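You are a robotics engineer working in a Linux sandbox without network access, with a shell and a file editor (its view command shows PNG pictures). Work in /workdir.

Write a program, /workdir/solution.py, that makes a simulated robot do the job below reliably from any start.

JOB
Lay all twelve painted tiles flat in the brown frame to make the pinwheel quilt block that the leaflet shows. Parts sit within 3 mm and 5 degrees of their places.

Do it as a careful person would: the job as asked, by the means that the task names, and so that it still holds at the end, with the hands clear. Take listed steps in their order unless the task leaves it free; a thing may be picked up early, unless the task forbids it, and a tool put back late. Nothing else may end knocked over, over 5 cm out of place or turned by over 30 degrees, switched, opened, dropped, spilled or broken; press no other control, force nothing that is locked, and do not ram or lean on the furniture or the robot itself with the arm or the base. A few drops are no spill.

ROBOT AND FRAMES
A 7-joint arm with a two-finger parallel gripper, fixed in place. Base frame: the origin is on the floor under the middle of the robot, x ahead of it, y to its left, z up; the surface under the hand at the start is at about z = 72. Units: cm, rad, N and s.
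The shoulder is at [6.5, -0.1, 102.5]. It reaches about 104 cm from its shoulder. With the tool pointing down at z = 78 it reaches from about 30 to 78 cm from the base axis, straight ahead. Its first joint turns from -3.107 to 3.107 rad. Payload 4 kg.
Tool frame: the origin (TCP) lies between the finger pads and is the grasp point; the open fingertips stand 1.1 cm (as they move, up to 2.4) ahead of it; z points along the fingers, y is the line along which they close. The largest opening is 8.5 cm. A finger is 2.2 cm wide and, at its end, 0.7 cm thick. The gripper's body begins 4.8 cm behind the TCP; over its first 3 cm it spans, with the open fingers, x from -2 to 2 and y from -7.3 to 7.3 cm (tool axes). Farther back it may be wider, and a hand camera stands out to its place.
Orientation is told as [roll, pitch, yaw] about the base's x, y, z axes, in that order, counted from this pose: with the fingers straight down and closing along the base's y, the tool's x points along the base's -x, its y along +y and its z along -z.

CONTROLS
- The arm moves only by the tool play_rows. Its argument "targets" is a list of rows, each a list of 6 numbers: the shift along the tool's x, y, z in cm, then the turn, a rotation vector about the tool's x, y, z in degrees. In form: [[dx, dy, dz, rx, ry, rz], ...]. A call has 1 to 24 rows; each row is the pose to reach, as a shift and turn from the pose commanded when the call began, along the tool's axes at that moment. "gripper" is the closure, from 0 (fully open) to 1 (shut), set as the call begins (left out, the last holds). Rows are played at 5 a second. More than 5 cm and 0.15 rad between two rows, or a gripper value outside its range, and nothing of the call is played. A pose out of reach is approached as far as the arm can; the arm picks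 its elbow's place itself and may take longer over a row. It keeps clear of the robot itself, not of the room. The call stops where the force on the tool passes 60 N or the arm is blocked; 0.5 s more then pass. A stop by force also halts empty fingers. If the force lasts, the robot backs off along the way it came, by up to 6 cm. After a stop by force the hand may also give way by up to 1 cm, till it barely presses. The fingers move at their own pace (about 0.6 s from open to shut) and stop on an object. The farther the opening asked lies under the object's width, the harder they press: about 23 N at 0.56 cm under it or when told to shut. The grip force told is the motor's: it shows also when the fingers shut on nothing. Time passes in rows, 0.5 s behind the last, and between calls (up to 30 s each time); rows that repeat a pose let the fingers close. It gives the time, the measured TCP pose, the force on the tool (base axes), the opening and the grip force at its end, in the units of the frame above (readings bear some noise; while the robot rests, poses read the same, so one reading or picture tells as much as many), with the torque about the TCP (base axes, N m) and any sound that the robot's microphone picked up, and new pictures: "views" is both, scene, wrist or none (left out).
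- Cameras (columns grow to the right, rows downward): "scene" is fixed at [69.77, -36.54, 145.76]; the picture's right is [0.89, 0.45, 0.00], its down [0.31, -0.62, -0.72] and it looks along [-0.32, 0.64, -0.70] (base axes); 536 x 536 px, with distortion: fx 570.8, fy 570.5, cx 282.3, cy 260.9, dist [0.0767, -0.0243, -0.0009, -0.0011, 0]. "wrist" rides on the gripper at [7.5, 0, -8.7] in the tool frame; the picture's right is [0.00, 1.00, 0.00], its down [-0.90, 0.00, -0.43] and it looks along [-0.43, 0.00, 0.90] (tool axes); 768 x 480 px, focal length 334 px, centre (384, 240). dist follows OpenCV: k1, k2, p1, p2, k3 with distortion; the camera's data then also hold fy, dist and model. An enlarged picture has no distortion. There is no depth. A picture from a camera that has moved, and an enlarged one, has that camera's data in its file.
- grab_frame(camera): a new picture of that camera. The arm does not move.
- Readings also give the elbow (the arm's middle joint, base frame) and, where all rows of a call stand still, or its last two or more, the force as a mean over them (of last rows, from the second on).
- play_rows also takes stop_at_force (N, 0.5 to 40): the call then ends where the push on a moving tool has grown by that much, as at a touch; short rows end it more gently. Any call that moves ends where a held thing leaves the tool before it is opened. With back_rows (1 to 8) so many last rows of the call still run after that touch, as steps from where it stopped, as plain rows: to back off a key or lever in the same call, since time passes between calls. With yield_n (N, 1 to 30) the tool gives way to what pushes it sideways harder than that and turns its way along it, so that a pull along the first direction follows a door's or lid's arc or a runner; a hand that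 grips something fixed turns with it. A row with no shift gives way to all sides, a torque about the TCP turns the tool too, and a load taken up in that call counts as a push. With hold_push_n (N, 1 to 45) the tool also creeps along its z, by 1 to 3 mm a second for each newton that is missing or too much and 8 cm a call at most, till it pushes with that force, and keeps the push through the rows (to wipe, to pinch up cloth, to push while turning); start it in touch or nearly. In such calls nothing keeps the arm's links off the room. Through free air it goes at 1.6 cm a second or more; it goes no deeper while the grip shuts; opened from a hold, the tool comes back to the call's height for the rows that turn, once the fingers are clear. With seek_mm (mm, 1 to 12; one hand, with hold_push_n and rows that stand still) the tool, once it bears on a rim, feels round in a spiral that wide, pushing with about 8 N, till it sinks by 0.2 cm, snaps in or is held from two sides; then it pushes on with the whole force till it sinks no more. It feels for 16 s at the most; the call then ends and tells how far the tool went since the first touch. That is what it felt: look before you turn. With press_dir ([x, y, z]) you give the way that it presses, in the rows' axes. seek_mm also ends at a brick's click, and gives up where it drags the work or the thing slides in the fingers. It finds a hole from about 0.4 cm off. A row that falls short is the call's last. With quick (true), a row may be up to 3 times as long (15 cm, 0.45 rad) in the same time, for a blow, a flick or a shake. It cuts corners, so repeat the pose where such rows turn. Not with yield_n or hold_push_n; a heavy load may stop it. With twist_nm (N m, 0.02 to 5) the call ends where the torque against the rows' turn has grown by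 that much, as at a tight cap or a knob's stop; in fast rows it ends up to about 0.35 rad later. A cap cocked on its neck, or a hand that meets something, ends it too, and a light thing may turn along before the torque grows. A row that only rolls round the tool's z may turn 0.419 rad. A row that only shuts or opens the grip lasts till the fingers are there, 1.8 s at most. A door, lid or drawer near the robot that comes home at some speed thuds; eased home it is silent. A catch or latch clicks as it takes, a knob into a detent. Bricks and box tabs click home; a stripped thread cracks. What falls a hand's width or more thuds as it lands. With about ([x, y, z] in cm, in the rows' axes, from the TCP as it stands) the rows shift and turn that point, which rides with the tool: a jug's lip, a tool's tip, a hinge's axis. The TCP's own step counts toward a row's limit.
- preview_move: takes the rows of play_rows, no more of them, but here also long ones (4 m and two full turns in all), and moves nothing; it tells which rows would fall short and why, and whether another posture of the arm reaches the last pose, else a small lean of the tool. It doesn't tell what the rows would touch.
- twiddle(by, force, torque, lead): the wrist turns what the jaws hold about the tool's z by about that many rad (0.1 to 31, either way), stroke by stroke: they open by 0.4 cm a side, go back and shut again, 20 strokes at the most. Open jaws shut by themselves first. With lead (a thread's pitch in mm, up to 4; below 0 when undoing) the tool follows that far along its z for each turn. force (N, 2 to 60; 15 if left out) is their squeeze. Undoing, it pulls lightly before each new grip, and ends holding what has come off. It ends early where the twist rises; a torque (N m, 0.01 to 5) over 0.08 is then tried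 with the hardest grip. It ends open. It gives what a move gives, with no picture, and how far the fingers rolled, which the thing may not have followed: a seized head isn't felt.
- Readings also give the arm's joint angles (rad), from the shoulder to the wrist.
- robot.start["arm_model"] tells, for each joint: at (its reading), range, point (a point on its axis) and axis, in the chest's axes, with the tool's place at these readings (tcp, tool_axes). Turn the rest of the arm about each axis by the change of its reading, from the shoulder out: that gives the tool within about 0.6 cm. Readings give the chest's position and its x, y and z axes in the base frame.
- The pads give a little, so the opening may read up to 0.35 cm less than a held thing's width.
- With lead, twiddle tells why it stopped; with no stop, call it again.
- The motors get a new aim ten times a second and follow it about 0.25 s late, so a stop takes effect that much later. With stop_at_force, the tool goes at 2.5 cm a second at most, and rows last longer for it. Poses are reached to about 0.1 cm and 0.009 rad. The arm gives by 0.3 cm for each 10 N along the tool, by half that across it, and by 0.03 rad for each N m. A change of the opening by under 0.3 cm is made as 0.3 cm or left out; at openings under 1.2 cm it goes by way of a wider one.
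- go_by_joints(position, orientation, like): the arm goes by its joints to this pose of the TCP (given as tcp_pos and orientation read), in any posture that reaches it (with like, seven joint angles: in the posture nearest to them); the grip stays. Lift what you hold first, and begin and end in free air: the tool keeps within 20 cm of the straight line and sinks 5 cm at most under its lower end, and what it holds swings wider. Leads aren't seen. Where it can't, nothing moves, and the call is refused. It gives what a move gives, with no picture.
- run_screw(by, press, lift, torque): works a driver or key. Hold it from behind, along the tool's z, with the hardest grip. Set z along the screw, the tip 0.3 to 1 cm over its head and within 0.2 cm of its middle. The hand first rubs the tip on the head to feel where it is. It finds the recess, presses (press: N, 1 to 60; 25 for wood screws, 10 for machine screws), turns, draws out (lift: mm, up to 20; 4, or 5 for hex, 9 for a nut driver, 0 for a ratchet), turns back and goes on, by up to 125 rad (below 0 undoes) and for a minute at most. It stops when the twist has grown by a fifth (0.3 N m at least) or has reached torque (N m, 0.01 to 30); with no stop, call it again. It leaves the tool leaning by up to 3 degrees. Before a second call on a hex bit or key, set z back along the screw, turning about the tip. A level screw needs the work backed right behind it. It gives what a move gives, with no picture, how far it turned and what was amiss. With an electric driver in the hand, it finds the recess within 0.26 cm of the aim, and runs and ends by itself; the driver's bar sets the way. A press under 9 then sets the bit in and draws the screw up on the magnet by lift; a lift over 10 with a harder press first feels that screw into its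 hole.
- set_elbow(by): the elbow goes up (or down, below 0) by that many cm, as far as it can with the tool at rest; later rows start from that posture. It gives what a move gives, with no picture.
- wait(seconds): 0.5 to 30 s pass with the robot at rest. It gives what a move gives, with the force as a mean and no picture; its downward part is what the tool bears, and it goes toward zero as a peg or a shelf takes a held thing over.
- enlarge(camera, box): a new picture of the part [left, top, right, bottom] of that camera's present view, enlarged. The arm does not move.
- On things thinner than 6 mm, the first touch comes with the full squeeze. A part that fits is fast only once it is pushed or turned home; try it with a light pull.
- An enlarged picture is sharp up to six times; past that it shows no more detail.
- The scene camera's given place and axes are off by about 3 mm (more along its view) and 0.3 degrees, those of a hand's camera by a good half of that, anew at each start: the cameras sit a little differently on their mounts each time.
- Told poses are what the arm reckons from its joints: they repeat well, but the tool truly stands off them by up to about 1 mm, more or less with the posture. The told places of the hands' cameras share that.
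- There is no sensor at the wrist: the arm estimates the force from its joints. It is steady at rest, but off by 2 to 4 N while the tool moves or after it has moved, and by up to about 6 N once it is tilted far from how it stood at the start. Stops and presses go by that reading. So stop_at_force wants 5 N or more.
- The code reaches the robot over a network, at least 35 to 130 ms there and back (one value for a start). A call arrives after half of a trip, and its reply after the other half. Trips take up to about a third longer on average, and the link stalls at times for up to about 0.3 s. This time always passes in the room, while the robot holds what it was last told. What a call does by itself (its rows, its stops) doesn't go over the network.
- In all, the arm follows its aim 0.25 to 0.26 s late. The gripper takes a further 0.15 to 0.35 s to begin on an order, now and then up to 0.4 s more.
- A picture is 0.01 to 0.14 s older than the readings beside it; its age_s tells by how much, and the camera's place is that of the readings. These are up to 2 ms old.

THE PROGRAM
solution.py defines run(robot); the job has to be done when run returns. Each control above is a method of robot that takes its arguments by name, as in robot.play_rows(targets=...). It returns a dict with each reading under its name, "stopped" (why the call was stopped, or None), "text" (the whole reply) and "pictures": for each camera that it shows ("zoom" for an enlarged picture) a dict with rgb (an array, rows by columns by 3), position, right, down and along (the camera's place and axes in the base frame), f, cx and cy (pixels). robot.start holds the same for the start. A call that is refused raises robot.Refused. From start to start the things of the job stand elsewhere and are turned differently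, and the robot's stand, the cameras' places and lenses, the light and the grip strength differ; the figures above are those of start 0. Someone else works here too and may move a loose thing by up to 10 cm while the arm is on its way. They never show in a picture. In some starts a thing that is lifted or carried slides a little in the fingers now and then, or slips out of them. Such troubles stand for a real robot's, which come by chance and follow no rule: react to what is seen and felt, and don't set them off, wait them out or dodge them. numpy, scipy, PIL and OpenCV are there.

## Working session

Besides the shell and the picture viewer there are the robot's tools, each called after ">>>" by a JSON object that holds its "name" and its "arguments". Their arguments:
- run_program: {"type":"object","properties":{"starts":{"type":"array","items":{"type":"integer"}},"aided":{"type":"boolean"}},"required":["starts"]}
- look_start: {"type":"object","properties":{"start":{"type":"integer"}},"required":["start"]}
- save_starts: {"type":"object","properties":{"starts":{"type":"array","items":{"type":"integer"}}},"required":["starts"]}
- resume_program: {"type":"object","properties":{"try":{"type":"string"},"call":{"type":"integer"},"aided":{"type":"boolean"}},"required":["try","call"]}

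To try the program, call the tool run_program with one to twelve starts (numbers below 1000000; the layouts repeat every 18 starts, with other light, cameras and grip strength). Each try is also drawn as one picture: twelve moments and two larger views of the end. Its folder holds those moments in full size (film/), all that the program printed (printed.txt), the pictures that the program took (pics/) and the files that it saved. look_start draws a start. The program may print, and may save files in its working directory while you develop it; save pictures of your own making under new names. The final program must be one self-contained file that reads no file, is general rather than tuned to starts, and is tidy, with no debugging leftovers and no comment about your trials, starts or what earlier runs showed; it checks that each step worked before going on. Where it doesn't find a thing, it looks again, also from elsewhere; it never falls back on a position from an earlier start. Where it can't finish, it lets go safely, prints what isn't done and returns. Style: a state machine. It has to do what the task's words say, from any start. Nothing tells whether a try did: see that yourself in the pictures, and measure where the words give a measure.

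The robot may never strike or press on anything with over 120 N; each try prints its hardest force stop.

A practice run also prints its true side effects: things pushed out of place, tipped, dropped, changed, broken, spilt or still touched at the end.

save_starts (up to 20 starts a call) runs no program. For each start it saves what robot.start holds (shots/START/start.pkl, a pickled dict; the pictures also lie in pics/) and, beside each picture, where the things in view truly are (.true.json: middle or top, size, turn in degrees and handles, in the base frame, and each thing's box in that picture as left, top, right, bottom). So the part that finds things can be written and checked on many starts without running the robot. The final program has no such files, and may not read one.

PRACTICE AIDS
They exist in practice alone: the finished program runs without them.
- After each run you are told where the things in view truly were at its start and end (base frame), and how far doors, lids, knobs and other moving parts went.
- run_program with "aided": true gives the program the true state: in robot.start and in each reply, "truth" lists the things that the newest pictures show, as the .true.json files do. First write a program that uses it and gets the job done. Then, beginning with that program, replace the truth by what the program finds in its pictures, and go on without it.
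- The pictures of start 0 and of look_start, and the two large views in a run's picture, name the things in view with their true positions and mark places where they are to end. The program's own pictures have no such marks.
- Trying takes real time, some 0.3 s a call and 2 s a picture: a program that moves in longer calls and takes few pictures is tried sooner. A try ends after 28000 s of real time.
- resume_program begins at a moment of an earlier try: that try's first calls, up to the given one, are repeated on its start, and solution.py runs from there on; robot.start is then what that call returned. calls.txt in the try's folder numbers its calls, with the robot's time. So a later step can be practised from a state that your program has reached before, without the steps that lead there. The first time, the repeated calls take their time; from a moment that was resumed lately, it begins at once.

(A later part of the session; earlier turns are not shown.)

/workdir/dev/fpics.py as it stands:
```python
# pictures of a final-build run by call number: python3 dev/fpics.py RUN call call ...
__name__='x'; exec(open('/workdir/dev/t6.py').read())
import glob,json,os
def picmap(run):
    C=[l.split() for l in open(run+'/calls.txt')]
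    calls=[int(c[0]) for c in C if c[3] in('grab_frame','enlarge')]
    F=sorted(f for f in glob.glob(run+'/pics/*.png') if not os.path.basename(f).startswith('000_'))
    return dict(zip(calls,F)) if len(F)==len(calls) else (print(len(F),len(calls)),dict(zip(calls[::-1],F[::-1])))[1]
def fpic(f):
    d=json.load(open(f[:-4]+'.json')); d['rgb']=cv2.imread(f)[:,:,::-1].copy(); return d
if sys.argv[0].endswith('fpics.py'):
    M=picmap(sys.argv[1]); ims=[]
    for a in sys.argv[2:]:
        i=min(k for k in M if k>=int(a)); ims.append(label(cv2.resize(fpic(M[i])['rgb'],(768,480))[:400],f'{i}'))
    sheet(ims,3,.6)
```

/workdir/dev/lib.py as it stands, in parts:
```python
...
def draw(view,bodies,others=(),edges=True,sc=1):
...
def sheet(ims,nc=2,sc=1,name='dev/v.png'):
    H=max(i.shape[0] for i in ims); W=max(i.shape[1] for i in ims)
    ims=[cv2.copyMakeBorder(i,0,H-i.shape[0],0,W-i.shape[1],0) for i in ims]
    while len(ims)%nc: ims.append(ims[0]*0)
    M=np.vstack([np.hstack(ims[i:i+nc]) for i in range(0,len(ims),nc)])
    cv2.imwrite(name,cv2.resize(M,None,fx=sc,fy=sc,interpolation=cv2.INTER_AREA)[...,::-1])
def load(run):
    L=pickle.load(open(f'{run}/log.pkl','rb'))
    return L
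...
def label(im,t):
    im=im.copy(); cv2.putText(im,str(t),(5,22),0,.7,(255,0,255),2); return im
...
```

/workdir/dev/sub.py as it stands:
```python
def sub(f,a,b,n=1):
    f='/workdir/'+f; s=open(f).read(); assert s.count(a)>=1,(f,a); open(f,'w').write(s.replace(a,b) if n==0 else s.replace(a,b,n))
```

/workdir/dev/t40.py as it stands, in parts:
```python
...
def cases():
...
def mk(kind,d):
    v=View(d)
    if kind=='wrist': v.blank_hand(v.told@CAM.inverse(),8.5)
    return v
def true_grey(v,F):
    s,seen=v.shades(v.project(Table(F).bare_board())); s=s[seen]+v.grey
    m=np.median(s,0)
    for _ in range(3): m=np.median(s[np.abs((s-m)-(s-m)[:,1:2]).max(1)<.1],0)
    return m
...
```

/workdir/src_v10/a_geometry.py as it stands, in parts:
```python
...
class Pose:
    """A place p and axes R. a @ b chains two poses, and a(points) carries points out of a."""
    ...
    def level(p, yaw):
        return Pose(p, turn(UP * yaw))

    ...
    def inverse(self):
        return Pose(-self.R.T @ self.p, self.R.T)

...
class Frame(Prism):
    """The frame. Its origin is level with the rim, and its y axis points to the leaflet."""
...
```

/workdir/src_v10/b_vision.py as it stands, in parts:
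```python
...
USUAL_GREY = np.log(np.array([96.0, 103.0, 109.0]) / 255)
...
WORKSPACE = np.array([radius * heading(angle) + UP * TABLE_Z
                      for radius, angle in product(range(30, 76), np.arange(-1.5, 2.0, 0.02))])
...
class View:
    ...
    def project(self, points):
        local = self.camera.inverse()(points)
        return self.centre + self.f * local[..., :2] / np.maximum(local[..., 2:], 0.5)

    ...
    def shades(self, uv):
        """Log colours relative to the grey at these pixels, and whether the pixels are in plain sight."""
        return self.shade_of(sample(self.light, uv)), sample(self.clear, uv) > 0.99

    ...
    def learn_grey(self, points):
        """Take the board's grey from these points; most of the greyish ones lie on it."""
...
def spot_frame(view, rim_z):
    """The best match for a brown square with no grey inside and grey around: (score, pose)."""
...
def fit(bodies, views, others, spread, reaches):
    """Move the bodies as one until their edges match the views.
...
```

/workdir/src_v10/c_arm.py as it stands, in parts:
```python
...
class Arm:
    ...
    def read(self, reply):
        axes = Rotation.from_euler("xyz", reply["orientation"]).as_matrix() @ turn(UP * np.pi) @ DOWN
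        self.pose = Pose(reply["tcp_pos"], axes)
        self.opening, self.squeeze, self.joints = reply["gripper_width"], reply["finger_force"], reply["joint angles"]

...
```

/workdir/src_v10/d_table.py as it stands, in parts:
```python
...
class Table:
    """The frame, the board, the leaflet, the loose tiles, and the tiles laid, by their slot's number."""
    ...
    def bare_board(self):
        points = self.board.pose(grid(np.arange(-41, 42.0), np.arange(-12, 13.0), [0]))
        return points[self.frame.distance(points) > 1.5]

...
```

>>> {"name": "run_program", "arguments": {"starts": [59,60,61,62,63,64,65,66,67,68,69,70]}}

```text
start 59: the program ran to its end; ended at 536 s after 387 calls; force stops 0; side effects: none; picture: runs/048_start59/film.png
truly, at the start (base frame, cm): border strip middle [22.8, 63.4, 73.3], turned 46.0 degrees; red triangle tile middle [43.4, 57.2, 73.3], turned -35.0 degrees; cream triangle tile middle [42.4, 25.8, 73.3], turned 112.0 degrees; border strip middle [73.3, 14.4, 73.3], turned 43.0 degrees; yellow triangle tile middle [72.7, 26.8, 73.3], turned 50.0 degrees; cream triangle tile middle [18.2, 49.0, 73.3], turned 75.0 degrees; border strip middle [76.6, 3.7, 73.2], turned 9.0 degrees; red triangle tile middle [61.6, 30.0, 73.3], turned 142.0 degrees; cream triangle tile middle [31.1, 46.9, 73.3], turned 52.0 degrees; border strip middle [20.1, 72.4, 73.3], turned -123.0 degrees; yellow triangle tile middle [33.3, 63.4, 73.3], turned 145.0 degrees; cream triangle tile middle [51.8, 17.7, 73.3], turned 46.0 degrees; quilt project board middle [48.8, 39.6, 72.3], turned -45.0 degrees; block frame middle [50.2, 41.0, 73.3], turned -45.0 degrees
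truly, at the end (base frame, cm): border strip middle [56.2, 45.3, 74.1], turned -45.0 degrees; red triangle tile middle [45.9, 41.2, 74.1], turned -135.0 degrees; cream triangle tile middle [50.2, 45.3, 74.1], turned -45.0 degrees; border strip middle [46.0, 47.0, 74.1], turned 45.0 degrees; yellow triangle tile middle [50.1, 36.8, 74.1], turned -44.0 degrees; cream triangle tile middle [50.3, 36.7, 74.1], turned 135.0 degrees; border strip middle [54.4, 35.0, 74.1], turned 45.0 degrees; red triangle tile middle [54.5, 40.9, 74.1], turned 45.0 degrees; cream triangle tile middle [54.5, 41.1, 74.1], turned -135.0 degrees; border strip middle [44.2, 36.8, 74.1], turned 135.0 degrees; yellow triangle tile middle [50.3, 45.4, 74.1], turned 135.0 degrees; cream triangle tile middle [45.9, 41.0, 74.1], turned 45.0 degrees; block frame middle [50.2, 41.0, 73.3], turned -45.0 degrees; quilt project board middle [48.8, 39.6, 72.3], turned -45.0 degrees; quilt block leaflet middle [63.8, 63.2, 85.3], turned -42.0 degrees
All twelve tiles lie in their places.

start 60: the program ran to its end; ended at 580 s after 415 calls; force stops 0; side effects: none; picture: runs/048_start60/film.png
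truly, at the start (base frame, cm): border strip middle [37.4, 38.2, 73.3], turned -86.0 degrees; red triangle tile middle [58.4, 18.7, 73.3], turned 12.0 degrees; cream triangle tile middle [36.8, -18.7, 73.3], turned -69.0 degrees; border strip middle [47.0, -36.7, 73.3], turned -2.0 degrees; yellow triangle tile middle [55.4, -27.5, 73.3], turned 5.0 degrees; cream triangle tile middle [31.3, 27.0, 73.1], turned 90.0 degrees; border strip middle [48.9, -46.3, 73.1], turned -3.0 degrees; red triangle tile middle [53.5, -17.6, 73.3], turned -180.0 degrees; cream triangle tile middle [33.6, -0.1, 73.5], turned -78.0 degrees; border strip middle [46.9, 24.9, 73.3], turned 95.0 degrees; yellow triangle tile middle [56.5, 31.6, 73.3], turned 160.0 degrees; cream triangle tile middle [41.6, -29.8, 73.3], turned -150.0 degrees; block frame middle [49.5, -1.5, 73.3], turned -90.0 degrees; quilt project board middle [47.5, -1.5, 72.3], turned -90.0 degrees; quilt block leaflet middle [76.0, -3.9, 85.3], turned -89.0 degrees
truly, at the end (base frame, cm): border strip middle [48.2, -8.8, 74.1], turned 0.0 degrees; red triangle tile middle [52.4, -4.7, 74.1], turned 0.0 degrees; cream triangle tile middle [52.6, -4.5, 74.1], turned -180.0 degrees; border strip middle [50.8, 5.7, 74.1], turned 0.0 degrees; yellow triangle tile middle [52.6, 1.4, 74.1], turned 90.0 degrees; cream triangle tile middle [46.5, 1.5, 74.1], turned 0.0 degrees; border strip middle [42.2, -0.3, 74.1], turned -90.0 degrees; red triangle tile middle [46.6, 1.6, 74.1], turned -180.0 degrees; cream triangle tile middle [46.5, -4.6, 74.1], turned 90.0 degrees; border strip middle [56.8, -2.8, 74.1], turned 90.0 degrees; yellow triangle tile middle [46.3, -4.4, 74.1], turned -90.0 degrees; cream triangle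 tile middle [52.5, 1.6, 74.1], turned -90.0 degrees; block frame middle [49.5, -1.5, 73.3], turned -90.0 degrees; quilt project board middle [47.5, -1.5, 72.3], turned -90.0 degrees; quilt block leaflet middle [76.0, -3.9, 85.3], turned -89.0 degrees
All twelve tiles lie in their places.

start 61: the program ran to its end; ended at 462 s after 341 calls; force stops 0; side effects: none; picture: runs/048_start61/film.png
truly, at the start (base frame, cm): border strip middle [19.3, 59.9, 73.3], turned 46.0 degrees; red triangle tile middle [40.1, 56.1, 73.3], turned -77.0 degrees; cream triangle tile middle [52.5, 7.4, 73.3], turned -169.0 degrees; border strip middle [73.6, 12.5, 73.3], turned -133.0 degrees; yellow triangle tile middle [72.2, 22.3, 73.3], turned -127.0 degrees; cream triangle tile middle [22.3, 49.5, 73.3], turned 30.0 degrees; border strip middle [70.6, -0.3, 73.3], turned 26.0 degrees; red triangle tile middle [64.8, 31.5, 73.3], turned -34.0 degrees; cream triangle tile middle [42.6, 19.5, 73.3], turned -102.0 degrees; border strip middle [13.0, 65.9, 73.3], turned -171.0 degrees; yellow triangle tile middle [35.2, 67.4, 73.3], turned -47.0 degrees; cream triangle tile middle [58.2, 16.8, 73.3], turned -101.0 degrees
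truly, at the end (base frame, cm): border strip middle [42.4, 43.5, 74.1], turned 45.0 degrees; red triangle tile middle [42.4, 37.7, 74.1], turned -135.0 degrees; cream triangle tile middle [46.6, 41.9, 74.1], turned -45.0 degrees; border strip middle [50.9, 31.5, 74.1], turned -135.0 degrees; yellow triangle tile middle [46.8, 41.8, 74.1], turned 135.0 degrees; cream triangle tile middle [46.7, 33.2, 74.1], turned 135.0 degrees; border strip middle [40.7, 33.3, 74.1], turned -45.0 degrees; red triangle tile middle [50.9, 37.3, 74.1], turned 45.0 degrees; cream triangle tile middle [51.0, 37.6, 74.1], turned -135.0 degrees; border strip middle [52.7, 41.7, 74.1], turned 135.0 degrees; yellow triangle tile middle [46.5, 33.2, 74.1], turned -45.0 degrees; cream triangle tile middle [42.4, 37.4, 74.1], turned 45.0 degrees; block frame middle [46.7, 37.5, 73.3], turned -45.0 degrees; quilt project board middle [45.2, 36.1, 72.3], turned -45.0 degrees; quilt block leaflet middle [67.0, 53.2, 85.3], turned -46.0 degrees
All twelve tiles lie in their places.

start 62: the program ran to its end; ended at 223 s after 101 calls; force stops 0; side effects: none; picture: runs/048_start62/film.png
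truly, at the start (base frame, cm): border strip middle [16.7, 56.6, 73.3], turned -135.0 degrees; red triangle tile middle [34.4, 67.5, 73.3], turned -156.0 degrees; cream triangle tile middle [51.7, 17.2, 73.3], turned -8.0 degrees; border strip middle [69.8, 10.8, 73.3], turned 43.0 degrees; yellow triangle tile middle [70.6, 25.4, 73.3], turned 65.0 degrees; cream triangle tile middle [17.5, 48.5, 73.3], turned 36.0 degrees; border strip middle [72.2, 4.9, 73.3], turned -119.0 degrees; red triangle tile middle [82.2, 13.0, 73.3], turned -68.0 degrees; cream triangle tile middle [32.8, 26.5, 73.2], turned 117.0 degrees; border strip middle [9.4, 64.2, 73.2], turned -23.0 degrees; yellow triangle tile middle [23.9, 69.3, 73.3], turned 49.0 degrees; cream triangle tile middle [58.6, 26.0, 73.3], turned -120.0 degrees; block frame middle [46.7, 37.5, 73.3], turned -45.0 degrees; quilt project board middle [45.2, 36.1, 72.3], turned -45.0 degrees
truly, at the end (base frame, cm): border strip middle [16.7, 56.6, 73.3], turned -135.0 degrees; red triangle tile middle [34.4, 67.5, 73.3], turned -156.0 degrees; cream triangle tile middle [51.7, 17.2, 73.3], turned -8.0 degrees; border strip middle [69.8, 10.8, 73.3], turned 43.0 degrees; yellow triangle tile middle [70.6, 25.4, 73.3], turned 65.0 degrees; cream triangle tile middle [17.5, 48.5, 73.3], turned 36.0 degrees; border strip middle [72.2, 4.9, 73.3], turned -119.0 degrees; red triangle tile middle [82.2, 13.0, 73.3], turned -68.0 degrees; cream triangle tile middle [32.8, 26.5, 73.2], turned 117.0 degrees; border strip middle [9.4, 64.2, 73.2], turned -23.0 degrees; yellow triangle tile middle [23.9, 69.3, 73.3], turned 49.0 degrees; cream triangle tile middle [58.6, 26.0, 73.3], turned -120.0 degrees
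Not done: blue tile 1 is not laid, blue tile 2 is not laid, blue tile 3 is not laid, blue tile 4 is not laid, red tile 5 is not laid, red tile 6 is not laid, yellow tile 7 is not laid, yellow tile 8 is not laid, cream tile 9 is not laid, cream tile 10 is not laid, cream tile 11 is not laid, cream tile 12 is not laid

start 63: the program ran to its end; ended at 411 s after 308 calls; force stops 0; side effects: none; picture: runs/048_start63/film.png
truly, at the start (base frame, cm): border strip middle [17.3, 60.1, 73.3], turned -139.0 degrees; red triangle tile middle [42.7, 56.0, 73.3], turned 175.0 degrees; cream triangle tile middle [41.4, 18.1, 73.2], turned -90.0 degrees; border strip middle [69.8, 10.8, 73.3], turned 43.0 degrees; yellow triangle tile middle [69.7, 21.5, 73.3], turned 4.0 degrees; cream triangle tile middle [13.6, 44.4, 73.0], turned -149.0 degrees; border strip middle [75.7, 2.5, 73.2], turned 9.0 degrees; red triangle tile middle [64.5, 31.9, 73.3], turned 89.0 degrees; cream triangle tile middle [23.3, 39.4, 73.3], turned -142.0 degrees; border strip middle [20.4, 73.1, 73.3], turned -38.0 degrees; yellow triangle tile middle [27.2, 58.5, 73.3], turned 105.0 degrees; cream triangle tile middle [61.1, 11.9, 73.3], turned -105.0 degrees; quilt project board middle [45.3, 36.1, 72.3], turned -45.0 degrees; block frame middle [46.7, 37.5, 73.3], turned -45.0 degrees
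truly, at the end (base frame, cm): border strip middle [42.4, 43.5, 74.1], turned -135.0 degrees; red triangle tile middle [50.9, 37.4, 74.1], turned 45.0 degrees; cream triangle tile middle [46.7, 33.2, 74.1], turned 135.0 degrees; border strip middle [52.7, 41.7, 74.1], turned -45.0 degrees; yellow triangle tile middle [46.8, 41.8, 74.1], turned 135.0 degrees; cream triangle tile middle [42.3, 37.5, 74.1], turned 45.0 degrees; border strip middle [40.7, 33.2, 74.1], turned -45.0 degrees; red triangle tile middle [42.4, 37.6, 74.1], turned -135.0 degrees; cream triangle tile middle [51.0, 37.6, 74.1], turned -135.0 degrees; border strip middle [51.0, 31.6, 74.1], turned 45.0 degrees; yellow triangle tile middle [46.6, 33.2, 74.1], turned -44.0 degrees; cream triangle tile middle [46.6, 41.8, 74.1], turned -45.0 degrees; block frame middle [46.7, 37.5, 73.3], turned -45.0 degrees; quilt project board middle [45.3, 36.1, 72.3], turned -45.0 degrees; quilt block leaflet middle [72.4, 50.6, 85.3], turned -42.0 degrees
All twelve tiles lie in their places.

start 64: the program ran to its end; ended at 553 s after 399 calls; force stops 0; side effects: none; picture: runs/048_start64/film.png
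truly, at the start (base frame, cm): border strip middle [12.2, 67.0, 73.3], turned 46.0 degrees; red triangle tile middle [30.1, 66.1, 73.3], turned 131.0 degrees; cream triangle tile middle [33.7, 25.1, 73.1], turned -139.0 degrees; border strip middle [62.7, 17.9, 73.3], turned 43.0 degrees; yellow triangle tile middle [62.1, 30.4, 73.3], turned 50.0 degrees; cream triangle tile middle [15.4, 57.0, 73.3], turned -125.0 degrees; border strip middle [68.1, 9.6, 73.2], turned 74.0 degrees; red triangle tile middle [56.3, 36.8, 73.3], turned -15.0 degrees; cream triangle tile middle [22.0, 40.4, 73.3], turned -121.0 degrees; border strip middle [6.6, 69.9, 73.3], turned 58.0 degrees; yellow triangle tile middle [24.9, 74.7, 73.3], turned 157.0 degrees; cream triangle tile middle [52.3, 20.1, 73.3], turned -32.0 degrees; quilt project board middle [38.2, 43.1, 72.3], turned -45.0 degrees; block frame middle [39.6, 44.6, 73.3], turned -45.0 degrees
truly, at the end (base frame, cm): border strip middle [45.5, 48.7, 74.1], turned 135.0 degrees; red triangle tile middle [43.9, 44.4, 74.1], turned 45.0 degrees; cream triangle tile middle [39.6, 40.2, 74.1], turned 135.0 degrees; border strip middle [35.5, 50.5, 74.1], turned 45.0 degrees; yellow triangle tile middle [39.6, 48.7, 74.1], turned 135.0 degrees; cream triangle tile middle [39.6, 48.7, 74.1], turned -45.0 degrees; border strip middle [43.8, 38.5, 74.1], turned 45.0 degrees; red triangle tile middle [35.5, 44.6, 74.1], turned -135.0 degrees; cream triangle tile middle [35.4, 44.6, 74.1], turned 45.0 degrees; border strip middle [33.7, 40.5, 74.1], turned 135.0 degrees; yellow triangle tile middle [39.6, 40.4, 74.1], turned -45.0 degrees; cream triangle tile middle [43.8, 44.5, 74.1], turned -135.0 degrees; block frame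 middle [39.6, 44.6, 73.3], turned -45.0 degrees; quilt project board middle [38.2, 43.1, 72.3], turned -45.0 degrees; quilt block leaflet middle [55.4, 67.4, 85.3], turned -44.0 degrees
All twelve tiles lie in their places.

start 65: the program ran to its end; ended at 470 s after 327 calls; force stops 0; side effects: none; picture: runs/048_start65/film.png
truly, at the start (base frame, cm): border strip middle [46.0, 33.7, 73.3], turned 1.0 degrees; red triangle tile middle [56.1, 14.7, 73.3], turned -80.0 degrees; cream triangle tile middle [46.5, -17.6, 73.3], turned 160.0 degrees; border strip middle [47.0, -36.7, 73.3], turned -2.0 degrees; yellow triangle tile middle [53.6, -29.9, 73.3], turned -61.0 degrees; cream triangle tile middle [58.1, 40.7, 73.3], turned -85.0 degrees; border strip middle [40.6, -43.1, 73.3], turned -166.0 degrees; red triangle tile middle [57.9, -42.9, 73.3], turned 92.0 degrees; cream triangle tile middle [33.2, 10.4, 73.4], turned -16.0 degrees; border strip middle [40.7, 39.4, 73.3], turned -4.0 degrees; yellow triangle tile middle [37.6, 24.1, 73.3], turned 174.0 degrees; cream triangle tile middle [32.5, -31.5, 73.3], turned -156.0 degrees; block frame middle [49.5, -1.5, 73.3], turned -90.0 degrees; quilt project board middle [47.5, -1.5, 72.3], turned -90.0 degrees
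truly, at the end (base frame, cm): border strip middle [56.8, -2.8, 74.1], turned -90.0 degrees; red triangle tile middle [46.6, 1.6, 74.1], turned 180.0 degrees; cream triangle tile middle [52.5, 1.5, 74.1], turned -90.0 degrees; border strip middle [48.2, -8.8, 74.1], turned 0.0 degrees; yellow triangle tile middle [46.4, -4.4, 74.1], turned -90.0 degrees; cream triangle tile middle [52.6, -4.5, 74.1], turned 180.0 degrees; border strip middle [50.8, 5.7, 74.1], turned 0.0 degrees; red triangle tile middle [52.5, -4.7, 74.1], turned 0.0 degrees; cream triangle tile middle [46.5, -4.5, 74.1], turned 90.0 degrees; border strip middle [42.3, -0.2, 74.1], turned -90.0 degrees; yellow triangle tile middle [52.6, 1.4, 74.1], turned 90.0 degrees; cream triangle tile middle [46.4, 1.5, 74.1], turned 0.0 degrees; block frame middle [49.5, -1.5, 73.3], turned -90.0 degrees; quilt project board middle [47.5, -1.5, 72.3], turned -90.0 degrees; quilt block leaflet middle [77.1, 4.2, 85.3], turned -92.0 degrees
All twelve tiles lie in their places.

start 66: the program ran to its end; ended at 465 s after 315 calls; force stops 0; side effects: none; picture: runs/048_start66/film.png
truly, at the start (base frame, cm): border strip middle [9.3, 55.8, 73.3], turned -131.0 degrees; red triangle tile middle [35.7, 61.4, 73.3], turned 53.0 degrees; cream triangle tile middle [25.7, 34.6, 73.3], turned -173.0 degrees; border strip middle [66.3, 14.4, 73.3], turned 43.0 degrees; yellow triangle tile middle [65.6, 26.8, 73.3], turned 50.0 degrees; cream triangle tile middle [19.0, 53.4, 73.3], turned -125.0 degrees; border strip middle [73.2, 7.3, 73.2], turned 161.0 degrees; red triangle tile middle [56.9, 31.0, 73.3], turned 46.0 degrees; cream triangle tile middle [12.8, 44.6, 73.0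], turned 149.0 degrees; border strip middle [13.8, 69.7, 73.3], turned 44.0 degrees; yellow triangle tile middle [30.3, 71.2, 73.3], turned 79.0 degrees; cream triangle tile middle [40.8, 16.6, 72.6], turned -180.0 degrees; quilt project board middle [41.7, 39.6, 72.3], turned -45.0 degrees; block frame middle [43.1, 41.0, 73.3], turned -45.0 degrees
truly, at the end (base frame, cm): border strip middle [49.1, 45.3, 74.1], turned -45.0 degrees; red triangle tile middle [47.4, 40.9, 74.1], turned 45.0 degrees; cream triangle tile middle [38.8, 41.0, 74.1], turned 45.0 degrees; border strip middle [47.4, 35.0, 74.1], turned 45.0 degrees; yellow triangle tile middle [43.2, 45.3, 74.1], turned 135.0 degrees; cream triangle tile middle [43.1, 45.3, 74.1], turned -45.0 degrees; border strip middle [37.1, 36.8, 74.1], turned -45.0 degrees; red triangle tile middle [38.9, 41.2, 74.1], turned -135.0 degrees; cream triangle tile middle [43.2, 36.7, 74.1], turned 135.0 degrees; border strip middle [38.9, 47.1, 74.1], turned 45.0 degrees; yellow triangle tile middle [42.9, 36.8, 74.1], turned -45.0 degrees; cream triangle tile middle [47.3, 41.1, 74.1], turned -135.0 degrees; block frame middle [43.1, 41.0, 73.3], turned -45.0 degrees; quilt project board middle [41.7, 39.6, 72.3], turned -45.0 degrees; quilt block leaflet middle [65.4, 55.4, 85.3], turned -50.0 degrees
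All twelve tiles lie in their places.

start 67: the program ran to its end; ended at 452 s after 326 calls; force stops 0; side effects: none; picture: runs/048_start67/film.png
truly, at the start (base frame, cm): border strip middle [52.8, 36.9, 73.3], turned 166.0 degrees; red triangle tile middle [56.1, 14.7, 73.3], turned -80.0 degrees; cream triangle tile middle [46.5, -17.7, 73.3], turned 57.0 degrees; border strip middle [47.0, -36.7, 73.3], turned -2.0 degrees; yellow triangle tile middle [55.4, -27.4, 73.3], turned 5.0 degrees; cream triangle tile middle [41.2, 24.4, 73.3], turned -170.0 degrees; border strip middle [48.0, -42.5, 73.3], turned 1.0 degrees; red triangle tile middle [63.4, -27.8, 73.1], turned 179.0 degrees; cream triangle tile middle [32.4, 1.3, 73.3], turned 8.0 degrees; border strip middle [55.8, 43.4, 73.1], turned -3.0 degrees; yellow triangle tile middle [53.4, 26.3, 73.3], turned 100.0 degrees; cream triangle tile middle [36.3, -23.2, 73.3], turned -164.0 degrees; block frame middle [49.5, -1.5, 73.3], turned -90.0 degrees; quilt project board middle [47.5, -1.5, 72.3], turned -90.0 degrees; quilt block leaflet middle [76.8, 5.8, 85.3], turned -98.0 degrees
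truly, at the end (base frame, cm): border strip middle [56.8, -2.8, 74.1], turned 90.0 degrees; red triangle tile middle [46.6, 1.6, 74.1], turned 180.0 degrees; cream triangle tile middle [46.4, 1.5, 74.1], turned 0.0 degrees; border strip middle [50.8, 5.8, 74.1], turned 0.0 degrees; yellow triangle tile middle [46.4, -4.4, 74.1], turned -90.0 degrees; cream triangle tile middle [52.6, -4.5, 74.1], turned 179.0 degrees; border strip middle [42.3, -0.2, 74.1], turned -90.0 degrees; red triangle tile middle [52.5, -4.6, 74.1], turned 0.0 degrees; cream triangle tile middle [46.5, -4.6, 74.1], turned 90.0 degrees; border strip middle [48.3, -8.8, 74.1], turned 0.0 degrees; yellow triangle tile middle [52.6, 1.5, 74.1], turned 90.0 degrees; cream triangle tile middle [52.5, 1.6, 74.1], turned -90.0 degrees; block frame middle [49.5, -1.5, 73.3], turned -90.0 degrees; quilt project board middle [47.5, -1.5, 72.3], turned -90.0 degrees; quilt block leaflet middle [76.8, 5.8, 85.3], turned -98.0 degrees
All twelve tiles lie in their places.

start 68: the program ran to its end; ended at 556 s after 392 calls; force stops 0; side effects: none; picture: runs/048_start68/film.png
truly, at the start (base frame, cm): border strip middle [8.7, 63.4, 73.3], turned 46.0 degrees; red triangle tile middle [29.3, 57.2, 73.3], turned -35.0 degrees; cream triangle tile middle [25.0, 28.5, 73.3], turned -163.0 degrees; border strip middle [59.2, 14.4, 73.3], turned 43.0 degrees; yellow triangle tile middle [58.6, 26.8, 73.3], turned 50.0 degrees; cream triangle tile middle [11.9, 53.4, 73.3], turned -125.0 degrees; border strip middle [68.3, 9.3, 73.2], turned -49.0 degrees; red triangle tile middle [52.8, 35.8, 73.3], turned 120.0 degrees; cream triangle tile middle [19.5, 46.6, 73.3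], turned -152.0 degrees; border strip middle [1.5, 67.3, 73.3], turned 48.0 degrees; yellow triangle tile middle [20.9, 74.6, 73.3], turned 53.0 degrees; cream triangle tile middle [50.6, 18.9, 73.3], turned 11.0 degrees; block frame middle [36.1, 41.0, 73.3], turned -45.0 degrees; quilt project board middle [34.6, 39.6, 72.3], turned -45.0 degrees
truly, at the end (base frame, cm): border strip middle [30.0, 36.8, 74.1], turned 135.0 degrees; red triangle tile middle [31.8, 41.2, 74.1], turned -135.0 degrees; cream triangle tile middle [31.8, 41.0, 74.1], turned 45.0 degrees; border strip middle [31.8, 47.0, 74.1], turned 45.0 degrees; yellow triangle tile middle [36.2, 45.3, 74.1], turned 135.0 degrees; cream triangle tile middle [40.4, 41.1, 74.1], turned -135.0 degrees; border strip middle [40.3, 35.0, 74.1], turned -135.0 degrees; red triangle tile middle [40.4, 40.9, 74.1], turned 45.0 degrees; cream triangle tile middle [36.0, 45.4, 74.1], turned -45.0 degrees; border strip middle [42.1, 45.3, 74.1], turned 135.0 degrees; yellow triangle tile middle [35.9, 36.8, 74.1], turned -45.0 degrees; cream triangle tile middle [36.1, 36.7, 74.1], turned 135.0 degrees; block frame middle [36.1, 41.0, 73.3], turned -45.0 degrees; quilt project board middle [34.6, 39.6, 72.3], turned -45.0 degrees; quilt block leaflet middle [53.1, 60.7, 85.3], turned -42.0 degrees
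All twelve tiles lie in their places.

start 69: the program ran to its end; ended at 546 s after 398 calls; force stops 0; side effects: none; picture: runs/048_start69/film.png
truly, at the start (base frame, cm): border strip middle [59.1, 44.9, 73.3], turned 90.0 degrees; red triangle tile middle [56.1, 19.7, 73.3], turned -80.0 degrees; cream triangle tile middle [46.5, -14.0, 73.3], turned 166.0 degrees; border strip middle [55.7, -35.9, 73.3], turned 26.0 degrees; yellow triangle tile middle [48.4, -25.0, 73.3], turned 123.0 degrees; cream triangle tile middle [33.2, 30.0, 73.4], turned 2.0 degrees; border strip middle [39.7, -39.4, 73.3], turned 146.0 degrees; red triangle tile middle [55.8, -13.9, 73.3], turned -60.0 degrees; cream triangle tile middle [33.2, 19.4, 73.3], turned 81.0 degrees; border strip middle [39.5, 38.6, 73.3], turned -179.0 degrees; yellow triangle tile middle [52.8, 32.4, 73.3], turned 94.0 degrees; cream triangle tile middle [32.8, -24.7, 73.3], turned 176.0 degrees; block frame middle [49.5, 3.5, 73.3], turned -90.0 degrees; quilt project board middle [47.5, 3.5, 72.3], turned -90.0 degrees; quilt block leaflet middle [75.6, 3.7, 85.3], turned -86.0 degrees
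truly, at the end (base frame, cm): border strip middle [48.2, -3.8, 74.1], turned 0.0 degrees; red triangle tile middle [46.6, 6.6, 74.1], turned 180.0 degrees; cream triangle tile middle [52.5, 6.5, 74.1], turned -90.0 degrees; border strip middle [50.8, 10.7, 74.1], turned 0.0 degrees; yellow triangle tile middle [52.6, 6.5, 74.1], turned 90.0 degrees; cream triangle tile middle [46.6, 0.5, 74.1], turned 90.0 degrees; border strip middle [42.2, 4.7, 74.1], turned 90.0 degrees; red triangle tile middle [52.5, 0.4, 74.1], turned 0.0 degrees; cream triangle tile middle [46.4, 6.5, 74.1], turned 1.0 degrees; border strip middle [56.8, 2.2, 74.1], turned -90.0 degrees; yellow triangle tile middle [46.4, 0.6, 74.1], turned -90.0 degrees; cream triangle tile middle [52.6, 0.5, 74.1], turned -180.0 degrees; block frame middle [49.5, 3.5, 73.3], turned -90.0 degrees; quilt project board middle [47.5, 3.5, 72.3], turned -90.0 degrees; quilt block leaflet middle [75.6, 3.7, 85.3], turned -86.0 degrees
All twelve tiles lie in their places.

start 70: the program ran to its end; ended at 449 s after 308 calls; force stops 0; side effects: none; picture: runs/048_start70/film.png
truly, at the start (base frame, cm): border strip middle [20.6, 58.2, 73.3], turned 94.0 degrees; red triangle tile middle [36.5, 62.2, 73.3], turned 84.0 degrees; cream triangle tile middle [49.2, 21.8, 73.3], turned 45.0 degrees; border strip middle [66.3, 14.4, 73.3], turned 43.0 degrees; yellow triangle tile middle [65.6, 26.8, 73.3], turned 50.0 degrees; cream triangle tile middle [13.0, 47.1, 73.3], turned -168.0 degrees; border strip middle [71.1, 11.0, 73.3], turned 46.0 degrees; red triangle tile middle [55.0, 31.3, 73.3], turned 108.0 degrees; cream triangle tile middle [29.5, 50.7, 73.3], turned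 15.0 degrees; border strip middle [6.0, 61.0, 73.3], turned -133.0 degrees; yellow triangle tile middle [27.6, 68.6, 73.3], turned -146.0 degrees; cream triangle tile middle [51.8, 12.5, 73.3], turned 150.0 degrees; block frame middle [43.1, 41.0, 73.3], turned -45.0 degrees; quilt project board middle [41.7, 39.6, 72.3], turned -45.0 degrees; quilt block leaflet middle [60.8, 61.2, 85.3], turned -48.0 degrees
truly, at the end (base frame, cm): border strip middle [37.1, 36.8, 74.1], turned 135.0 degrees; red triangle tile middle [38.9, 41.2, 74.1], turned -135.0 degrees; cream triangle tile middle [43.2, 36.8, 74.1], turned 135.0 degrees; border strip middle [47.4, 35.0, 74.1], turned 45.0 degrees; yellow triangle tile middle [43.2, 45.3, 74.1], turned 135.0 degrees; cream triangle tile middle [38.8, 40.9, 74.1], turned 46.0 degrees; border strip middle [38.9, 47.0, 74.1], turned 45.0 degrees; red triangle tile middle [47.4, 40.9, 74.1], turned 45.0 degrees; cream triangle tile middle [47.5, 41.1, 74.1], turned -135.0 degrees; border strip middle [49.1, 45.3, 74.1], turned -45.0 degrees; yellow triangle tile middle [43.0, 36.8, 74.1], turned -45.0 degrees; cream triangle tile middle [43.1, 45.4, 74.1], turned -44.0 degrees; block frame middle [43.1, 41.0, 73.3], turned -45.0 degrees; quilt project board middle [41.7, 39.6, 72.3], turned -45.0 degrees; quilt block leaflet middle [60.8, 61.2, 85.3], turned -48.0 degrees
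All twelve tiles lie in their places.
```

```bash
cd /workdir; cat > dev/t42.py <<'E'
exec(open('/workdir/dev/fpics.py').read()); exec(open('/workdir/dev/t40.py').read())
run='runs/048_start62'; M=picmap(run); ims=[]
for c in sorted(M)[:6]:
    kind='scene' if 'scene' in M[c] else 'wrist'; v=mk(kind,fpic(M[c])); v.learn_grey(WORKSPACE); s,g=spot_frame(v,74.1)
    print(c,kind,v.grey,true_grey(v,Pose.level((46.7,37.5,74.1),-np.pi/4)),round(s,2),g and g.p)
    if kind=='wrist' and g:
        f=Frame(g); print('   fit',fit([f],[v],[],(1,1,1,.002,.002,.1),(.6,.4,.2,.1)),f.pose.p,np.degrees(f.pose.yaw))
    ims.append(label(draw(v,[f] if kind=='wrist' and g else []),c))
sheet(ims[:3],3,.65)
E
python3 dev/t42.py
```

```text
1 scene [-1.169 -1.122 -1.101] [-1.16  -1.111 -1.088] 0.91 [46.8 36.  74.1]
4 wrist [-0.977 -0.907 -0.85 ] [-0.778 -0.828 -0.862] 0.04 [70.  52.  74.1]
   fit (0.1619718309859155, 23) [70.245 52.049 74.01 ] 32.49270368656696
7 wrist [-0.977 -0.907 -0.85 ] [-0.777 -0.828 -0.861] 0.02 [80.4  2.  74.1]
   fit (0.21465968586387435, 41) [80.321  2.055 74.226] 44.88111474128413
10 wrist [-0.977 -0.907 -0.85 ] [-0.74  -0.79  -0.824] 0.05 [66.8 64.  74.1]
   fit (0.17543859649122806, 20) [66.799 63.762 74.494] 33.03395224051464
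13 wrist [-0.977 -0.907 -0.85 ] [-0.838 -0.887 -0.922] 0.03 [ 2.  60.  74.1]
   fit (0.23140495867768596, 28) [ 2.056 60.095 73.884] 49.99111623477136
16 wrist [-0.977 -0.907 -0.85 ] [-0.812 -0.864 -0.892] 0.03 [67.6 -8.4 74.1]
   fit (0.22727272727272727, 30) [67.621 -8.507 73.955] 35.588326281921525
```

View /workdir/dev/v.png

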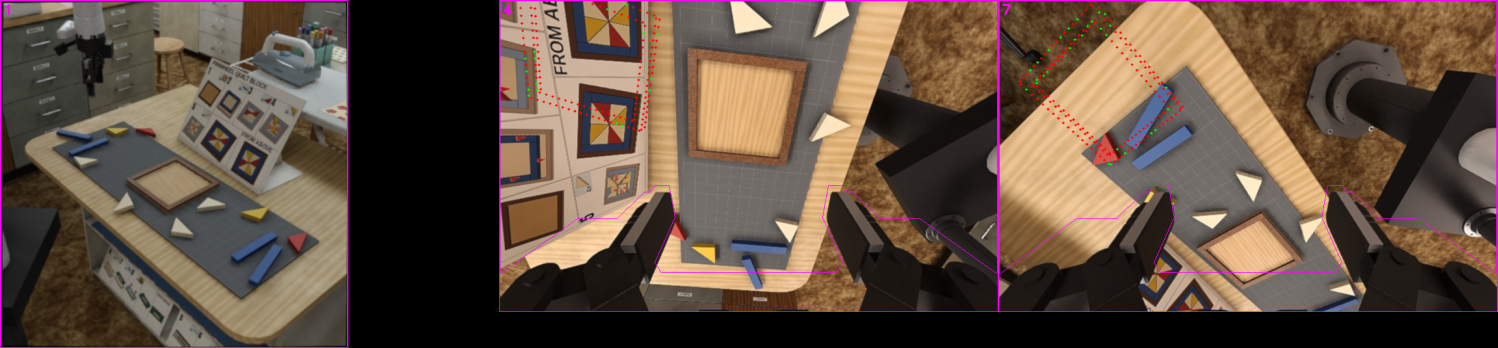

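```bash
cd /workdir && cat > dev/t43.py <<'E'
exec(open('/workdir/dev/t40.py').read())
from scipy.spatial import cKDTree
def mode(v,limit,rad,lw):
    s,seen=v.shades(v.project(WORKSPACE)); s=s[seen]
    t=s@np.array([[1,0,0],[-1,-1,lw],[0,1,0]]); keep=(np.abs(t)<limit).all(1)
    if keep.any():
        c=cKDTree(t[keep]).query_ball_point(t[keep],rad,return_length=True); v.grey=v.grey+s[keep][c.argmax()]
    v.learn_grey(WORKSPACE)
def allcases():
    FR={}
    for kind,n,d,F in cases():
        FR[n%18]=F
        if kind=='wrist' or n%4==0: yield kind,n,d,F
    for f in ('005','009'):
        for f in sorted(glob.glob('runs/048_start62/pics/*wrist.png'))[1:3]:
            d=json.load(open(f[:-4]+'.json')); d['rgb']=cv2.imread(f)[:,:,::-1].copy(); yield 'wrist',62,d,FR[62%18]
        break
if sys.argv[0].endswith('t43.py'):
  G=[]
  FR={n%18:F for k,n,d,F in cases()}
  for n in list(range(36))+list(range(1000,1120)):
    v=mk('wrist',pickle.load(open(f'shots/{n}/start.pkl','rb'))['pictures']['wrist']); p=Table(FR[n%18]).bare_board()
    if (v.shades(v.project(p))[1]&(v.camera.inverse()(p)[:,2]>5)).sum()>300:
        g=true_grey(v,FR[n%18]); G.append([g[0]-g[1],g[2]-g[1],g[1],g[0]-g[2]])
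  G=np.array(G); print(len(G),'mean',G.mean(0),'sd',G.std(0),'min',G.min(0),'max',G.max(0))
  r=np.random.default_rng(0); R={}
  for kind,n,d,F in allcases():
    t0=true_grey(mk(kind,d),F)
    for k in range(4):
        a=r.uniform(0,6.3); size=r.choice([.1,.15,.2]); want=USUAL_GREY+r.uniform(-.5,.45)+np.array([np.cos(a),0,np.sin(a)])*size
        v=mk(kind,dict(d,rgb=np.clip((d['rgb']+4.)*np.exp(want-t0)-4,0,255).astype(np.uint8))); t=true_grey(v,F)
        for par in ((.2,.03,.25),(.24,.03,.25),(.24,.02,.25),(.28,.02,.3),(.28,.015,.3)):
            v.grey=USUAL_GREY; mode(v,*par); x=v.grey-t
            R.setdefault((kind,par),{}).setdefault(size,[]).append(abs(x[1])>.1 or np.abs(x-x[1]).max()>.03)
  for k,a in sorted(R.items()): print(k,{float(s):f'{sum(b)}/{len(b)}' for s,b in sorted(a.items())})
E
time python3 dev/t43.py
```

```text
156 mean [-0.06   0.066 -0.945 -0.126] sd [0.036 0.034 0.113 0.065] min [-0.188 -0.027 -1.307 -0.327] max [ 0.034  0.143 -0.461  0.04 ]
('scene', (0.2, 0.03, 0.25)) {0.1: '0/58', 0.15: '0/48', 0.2: '0/50'}
('scene', (0.24, 0.02, 0.25)) {0.1: '0/58', 0.15: '0/48', 0.2: '0/50'}
('scene', (0.24, 0.03, 0.25)) {0.1: '1/58', 0.15: '0/48', 0.2: '0/50'}
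('scene', (0.28, 0.015, 0.3)) {0.1: '0/58', 0.15: '0/48', 0.2: '0/50'}
('scene', (0.28, 0.02, 0.3)) {0.1: '0/58', 0.15: '0/48', 0.2: '0/50'}
('wrist', (0.2, 0.03, 0.25)) {0.1: '0/54', 0.15: '0/90', 0.2: '0/60'}
('wrist', (0.24, 0.02, 0.25)) {0.1: '0/54', 0.15: '0/90', 0.2: '0/60'}
('wrist', (0.24, 0.03, 0.25)) {0.1: '0/54', 0.15: '0/90', 0.2: '0/60'}
('wrist', (0.28, 0.015, 0.3)) {0.1: '0/54', 0.15: '0/90', 0.2: '0/60'}
('wrist', (0.28, 0.02, 0.3)) {0.1: '0/54', 0.15: '0/90', 0.2: '0/60'}
real	0m22.864s
user	0m22.287s
sys	0m1.072s
```

```bash
cd /workdir && ls src dev | head -120 && md5sum solution.py dev/final_v10.py && grep -n "learn_grey" -r src && cat dev/p18.py && cat dev/t43.py && cat dev/t42.py
```

```text
dev:
_resume.py
aided.py
base.py
bench.py
bview.py
cal15.pkl
calls.py
col.py
cols.pkl
dbg.py
e1.py
final_v10.py
final_v6.py
final_v8.py
fpics.py
kin.py
lib.py
m1.py
mk.sh
mksnap.py
mont.py
mounts.pkl
p1.py
p10.py
p11.py
p12.py
p13.py
p14.py
p15.py
p16.py
p17.py
p18.py
p2.py
p3.py
p4.py
p5.py
p6.py
p7.py
p8.py
p9.py
pics.py
rec.py
replay.py
resume.py
rows.pkl
show.py
snap.py
st.py
sub.py
sum.py
t1.py
t10.py
t11.py
t12.py
t2.py
t20.py
t21.py
t22.py
t23.py
t24.py
t25.py
t26.py
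t27.py
t28.py
t29.py
t3.py
t30.py
t31.py
t32.py
t33.py
t34.py
t35.py
t36.py
t37.py
t38.py
t39.py
t4.py
t40.py
t41.py
t42.py
t43.py
t5.py
t6.py
t7.py
t8.py
t9.py
v.png
x1.py
x_chaos.py
x_drag.py
x_gain.py
x_go.py
x_ring.py
x_stop.py
x_top.py

src:
a_geometry.py
b_vision.py
c_arm.py
d_table.py
e_job.py
81c26774b48808ab26884f74e9b2e669  solution.py
81c26774b48808ab26884f74e9b2e669  dev/final_v10.py
src/b_vision.py:96:    def learn_grey(self, points):
src/e_job.py:64:        view.learn_grey(self.table.bare_board() if self.table else WORKSPACE)
src/e_job.py:291:        views[0].learn_grey(WORKSPACE)
exec(open('dev/sub.py').read())
sub('src/b_vision.py','''EDGE_INSET = 0.024''','''WORKSPACE = np.array([radius * heading(angle) + UP * TABLE_Z
                      for radius, angle in product(range(30, 76), np.arange(-1.5, 2.0, 0.02))])
EDGE_INSET = 0.024''')
sub('src/b_vision.py','''        return np.log(np.maximum(light, 1e-4)) / GAMMA - self.grey
''','''        """Log colours relative to the grey. Burnt-out green and red are made up as they are on cream and wood."""
        levels = np.log(np.maximum(light, 1e-4)) / GAMMA
        burnt = ramp(levels, -0.03, 0.0)
        red, green, blue = np.moveaxis(levels - self.grey, -1, 0)
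        green = green + burnt[..., 1] * np.maximum(blue + 0.16 - green, 0)
        red = red + burnt[..., 0] * np.maximum(green + np.minimum(0.6 * (green - blue), 0.2) - red, 0)
        return np.stack([red, green, blue], -1)
''')
sub('src/b_vision.py','''        """Take the board's grey from these points, most of which lie on it."""
        shades, seen = self.shades(self.project(points))
        red, blue = shades[:, 0] - shades[:, 1], shades[:, 2] - shades[:, 1]
        greyish = seen & (np.abs(red) < 0.16) & (np.abs(blue) < 0.16) & (np.abs(shades[:, 1]) < 0.7)
        greyish &= red - blue < 0.17
        if greyish.sum() >= 40:
            self.grey = self.grey + np.median(shades[greyish], axis=0)
''','''        """Take the board's grey from these points; most of the greyish ones lie on it."""
        for _ in range(2):
            shades, seen = self.shades(self.project(points))
            red, blue = shades[:, 0] - shades[:, 1], shades[:, 2] - shades[:, 1]
            greyish = seen & (np.abs(red) < 0.16) & (np.abs(blue) < 0.16) & (np.abs(shades[:, 1]) < 0.7)
            greyish &= red - blue < 0.17
            if greyish.sum() >= 40:
                self.grey = self.grey + np.median(shades[greyish], axis=0)
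''')
sub('src/e_job.py','''        if self.table:
            view.learn_grey(self.table.bare_board())
''','''        view.learn_grey(self.table.bare_board() if self.table else WORKSPACE)
''')
sub('src/e_job.py','''        score, guess = spot_frame(views[0], rim_z)
''','''        views[0].learn_grey(WORKSPACE)
        score, guess = spot_frame(views[0], rim_z)
''')
sub('src/e_job.py','''                                                                   for view in views)))
''','''                                                                   for view in views)))
                self.grey = views[-1].grey
''')
exec(open('/workdir/dev/t40.py').read())
from scipy.spatial import cKDTree
def mode(v,limit,rad,lw):
    s,seen=v.shades(v.project(WORKSPACE)); s=s[seen]
    t=s@np.array([[1,0,0],[-1,-1,lw],[0,1,0]]); keep=(np.abs(t)<limit).all(1)
    if keep.any():
        c=cKDTree(t[keep]).query_ball_point(t[keep],rad,return_length=True); v.grey=v.grey+s[keep][c.argmax()]
    v.learn_grey(WORKSPACE)
def allcases():
    FR={}
    for kind,n,d,F in cases():
        FR[n%18]=F
        if kind=='wrist' or n%4==0: yield kind,n,d,F
    for f in ('005','009'):
        for f in sorted(glob.glob('runs/048_start62/pics/*wrist.png'))[1:3]:
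            d=json.load(open(f[:-4]+'.json')); d['rgb']=cv2.imread(f)[:,:,::-1].copy(); yield 'wrist',62,d,FR[62%18]
        break
if sys.argv[0].endswith('t43.py'):
  G=[]
  FR={n%18:F for k,n,d,F in cases()}
  for n in list(range(36))+list(range(1000,1120)):
    v=mk('wrist',pickle.load(open(f'shots/{n}/start.pkl','rb'))['pictures']['wrist']); p=Table(FR[n%18]).bare_board()
    if (v.shades(v.project(p))[1]&(v.camera.inverse()(p)[:,2]>5)).sum()>300:
        g=true_grey(v,FR[n%18]); G.append([g[0]-g[1],g[2]-g[1],g[1],g[0]-g[2]])
  G=np.array(G); print(len(G),'mean',G.mean(0),'sd',G.std(0),'min',G.min(0),'max',G.max(0))
  r=np.random.default_rng(0); R={}
  for kind,n,d,F in allcases():
    t0=true_grey(mk(kind,d),F)
    for k in range(4):
        a=r.uniform(0,6.3); size=r.choice([.1,.15,.2]); want=USUAL_GREY+r.uniform(-.5,.45)+np.array([np.cos(a),0,np.sin(a)])*size
        v=mk(kind,dict(d,rgb=np.clip((d['rgb']+4.)*np.exp(want-t0)-4,0,255).astype(np.uint8))); t=true_grey(v,F)
        for par in ((.2,.03,.25),(.24,.03,.25),(.24,.02,.25),(.28,.02,.3),(.28,.015,.3)):
            v.grey=USUAL_GREY; mode(v,*par); x=v.grey-t
            R.setdefault((kind,par),{}).setdefault(size,[]).append(abs(x[1])>.1 or np.abs(x-x[1]).max()>.03)
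  for k,a in sorted(R.items()): print(k,{float(s):f'{sum(b)}/{len(b)}' for s,b in sorted(a.items())})
exec(open('/workdir/dev/fpics.py').read()); exec(open('/workdir/dev/t40.py').read())
run='runs/048_start62'; M=picmap(run); ims=[]
for c in sorted(M)[:6]:
    kind='scene' if 'scene' in M[c] else 'wrist'; v=mk(kind,fpic(M[c])); v.learn_grey(WORKSPACE); s,g=spot_frame(v,74.1)
    print(c,kind,v.grey,true_grey(v,Pose.level((46.7,37.5,74.1),-np.pi/4)),round(s,2),g and g.p)
    if kind=='wrist' and g:
        f=Frame(g); print('   fit',fit([f],[v],[],(1,1,1,.002,.002,.1),(.6,.4,.2,.1)),f.pose.p,np.degrees(f.pose.yaw))
    ims.append(label(draw(v,[f] if kind=='wrist' and g else []),c))
sheet(ims[:3],3,.65)
```

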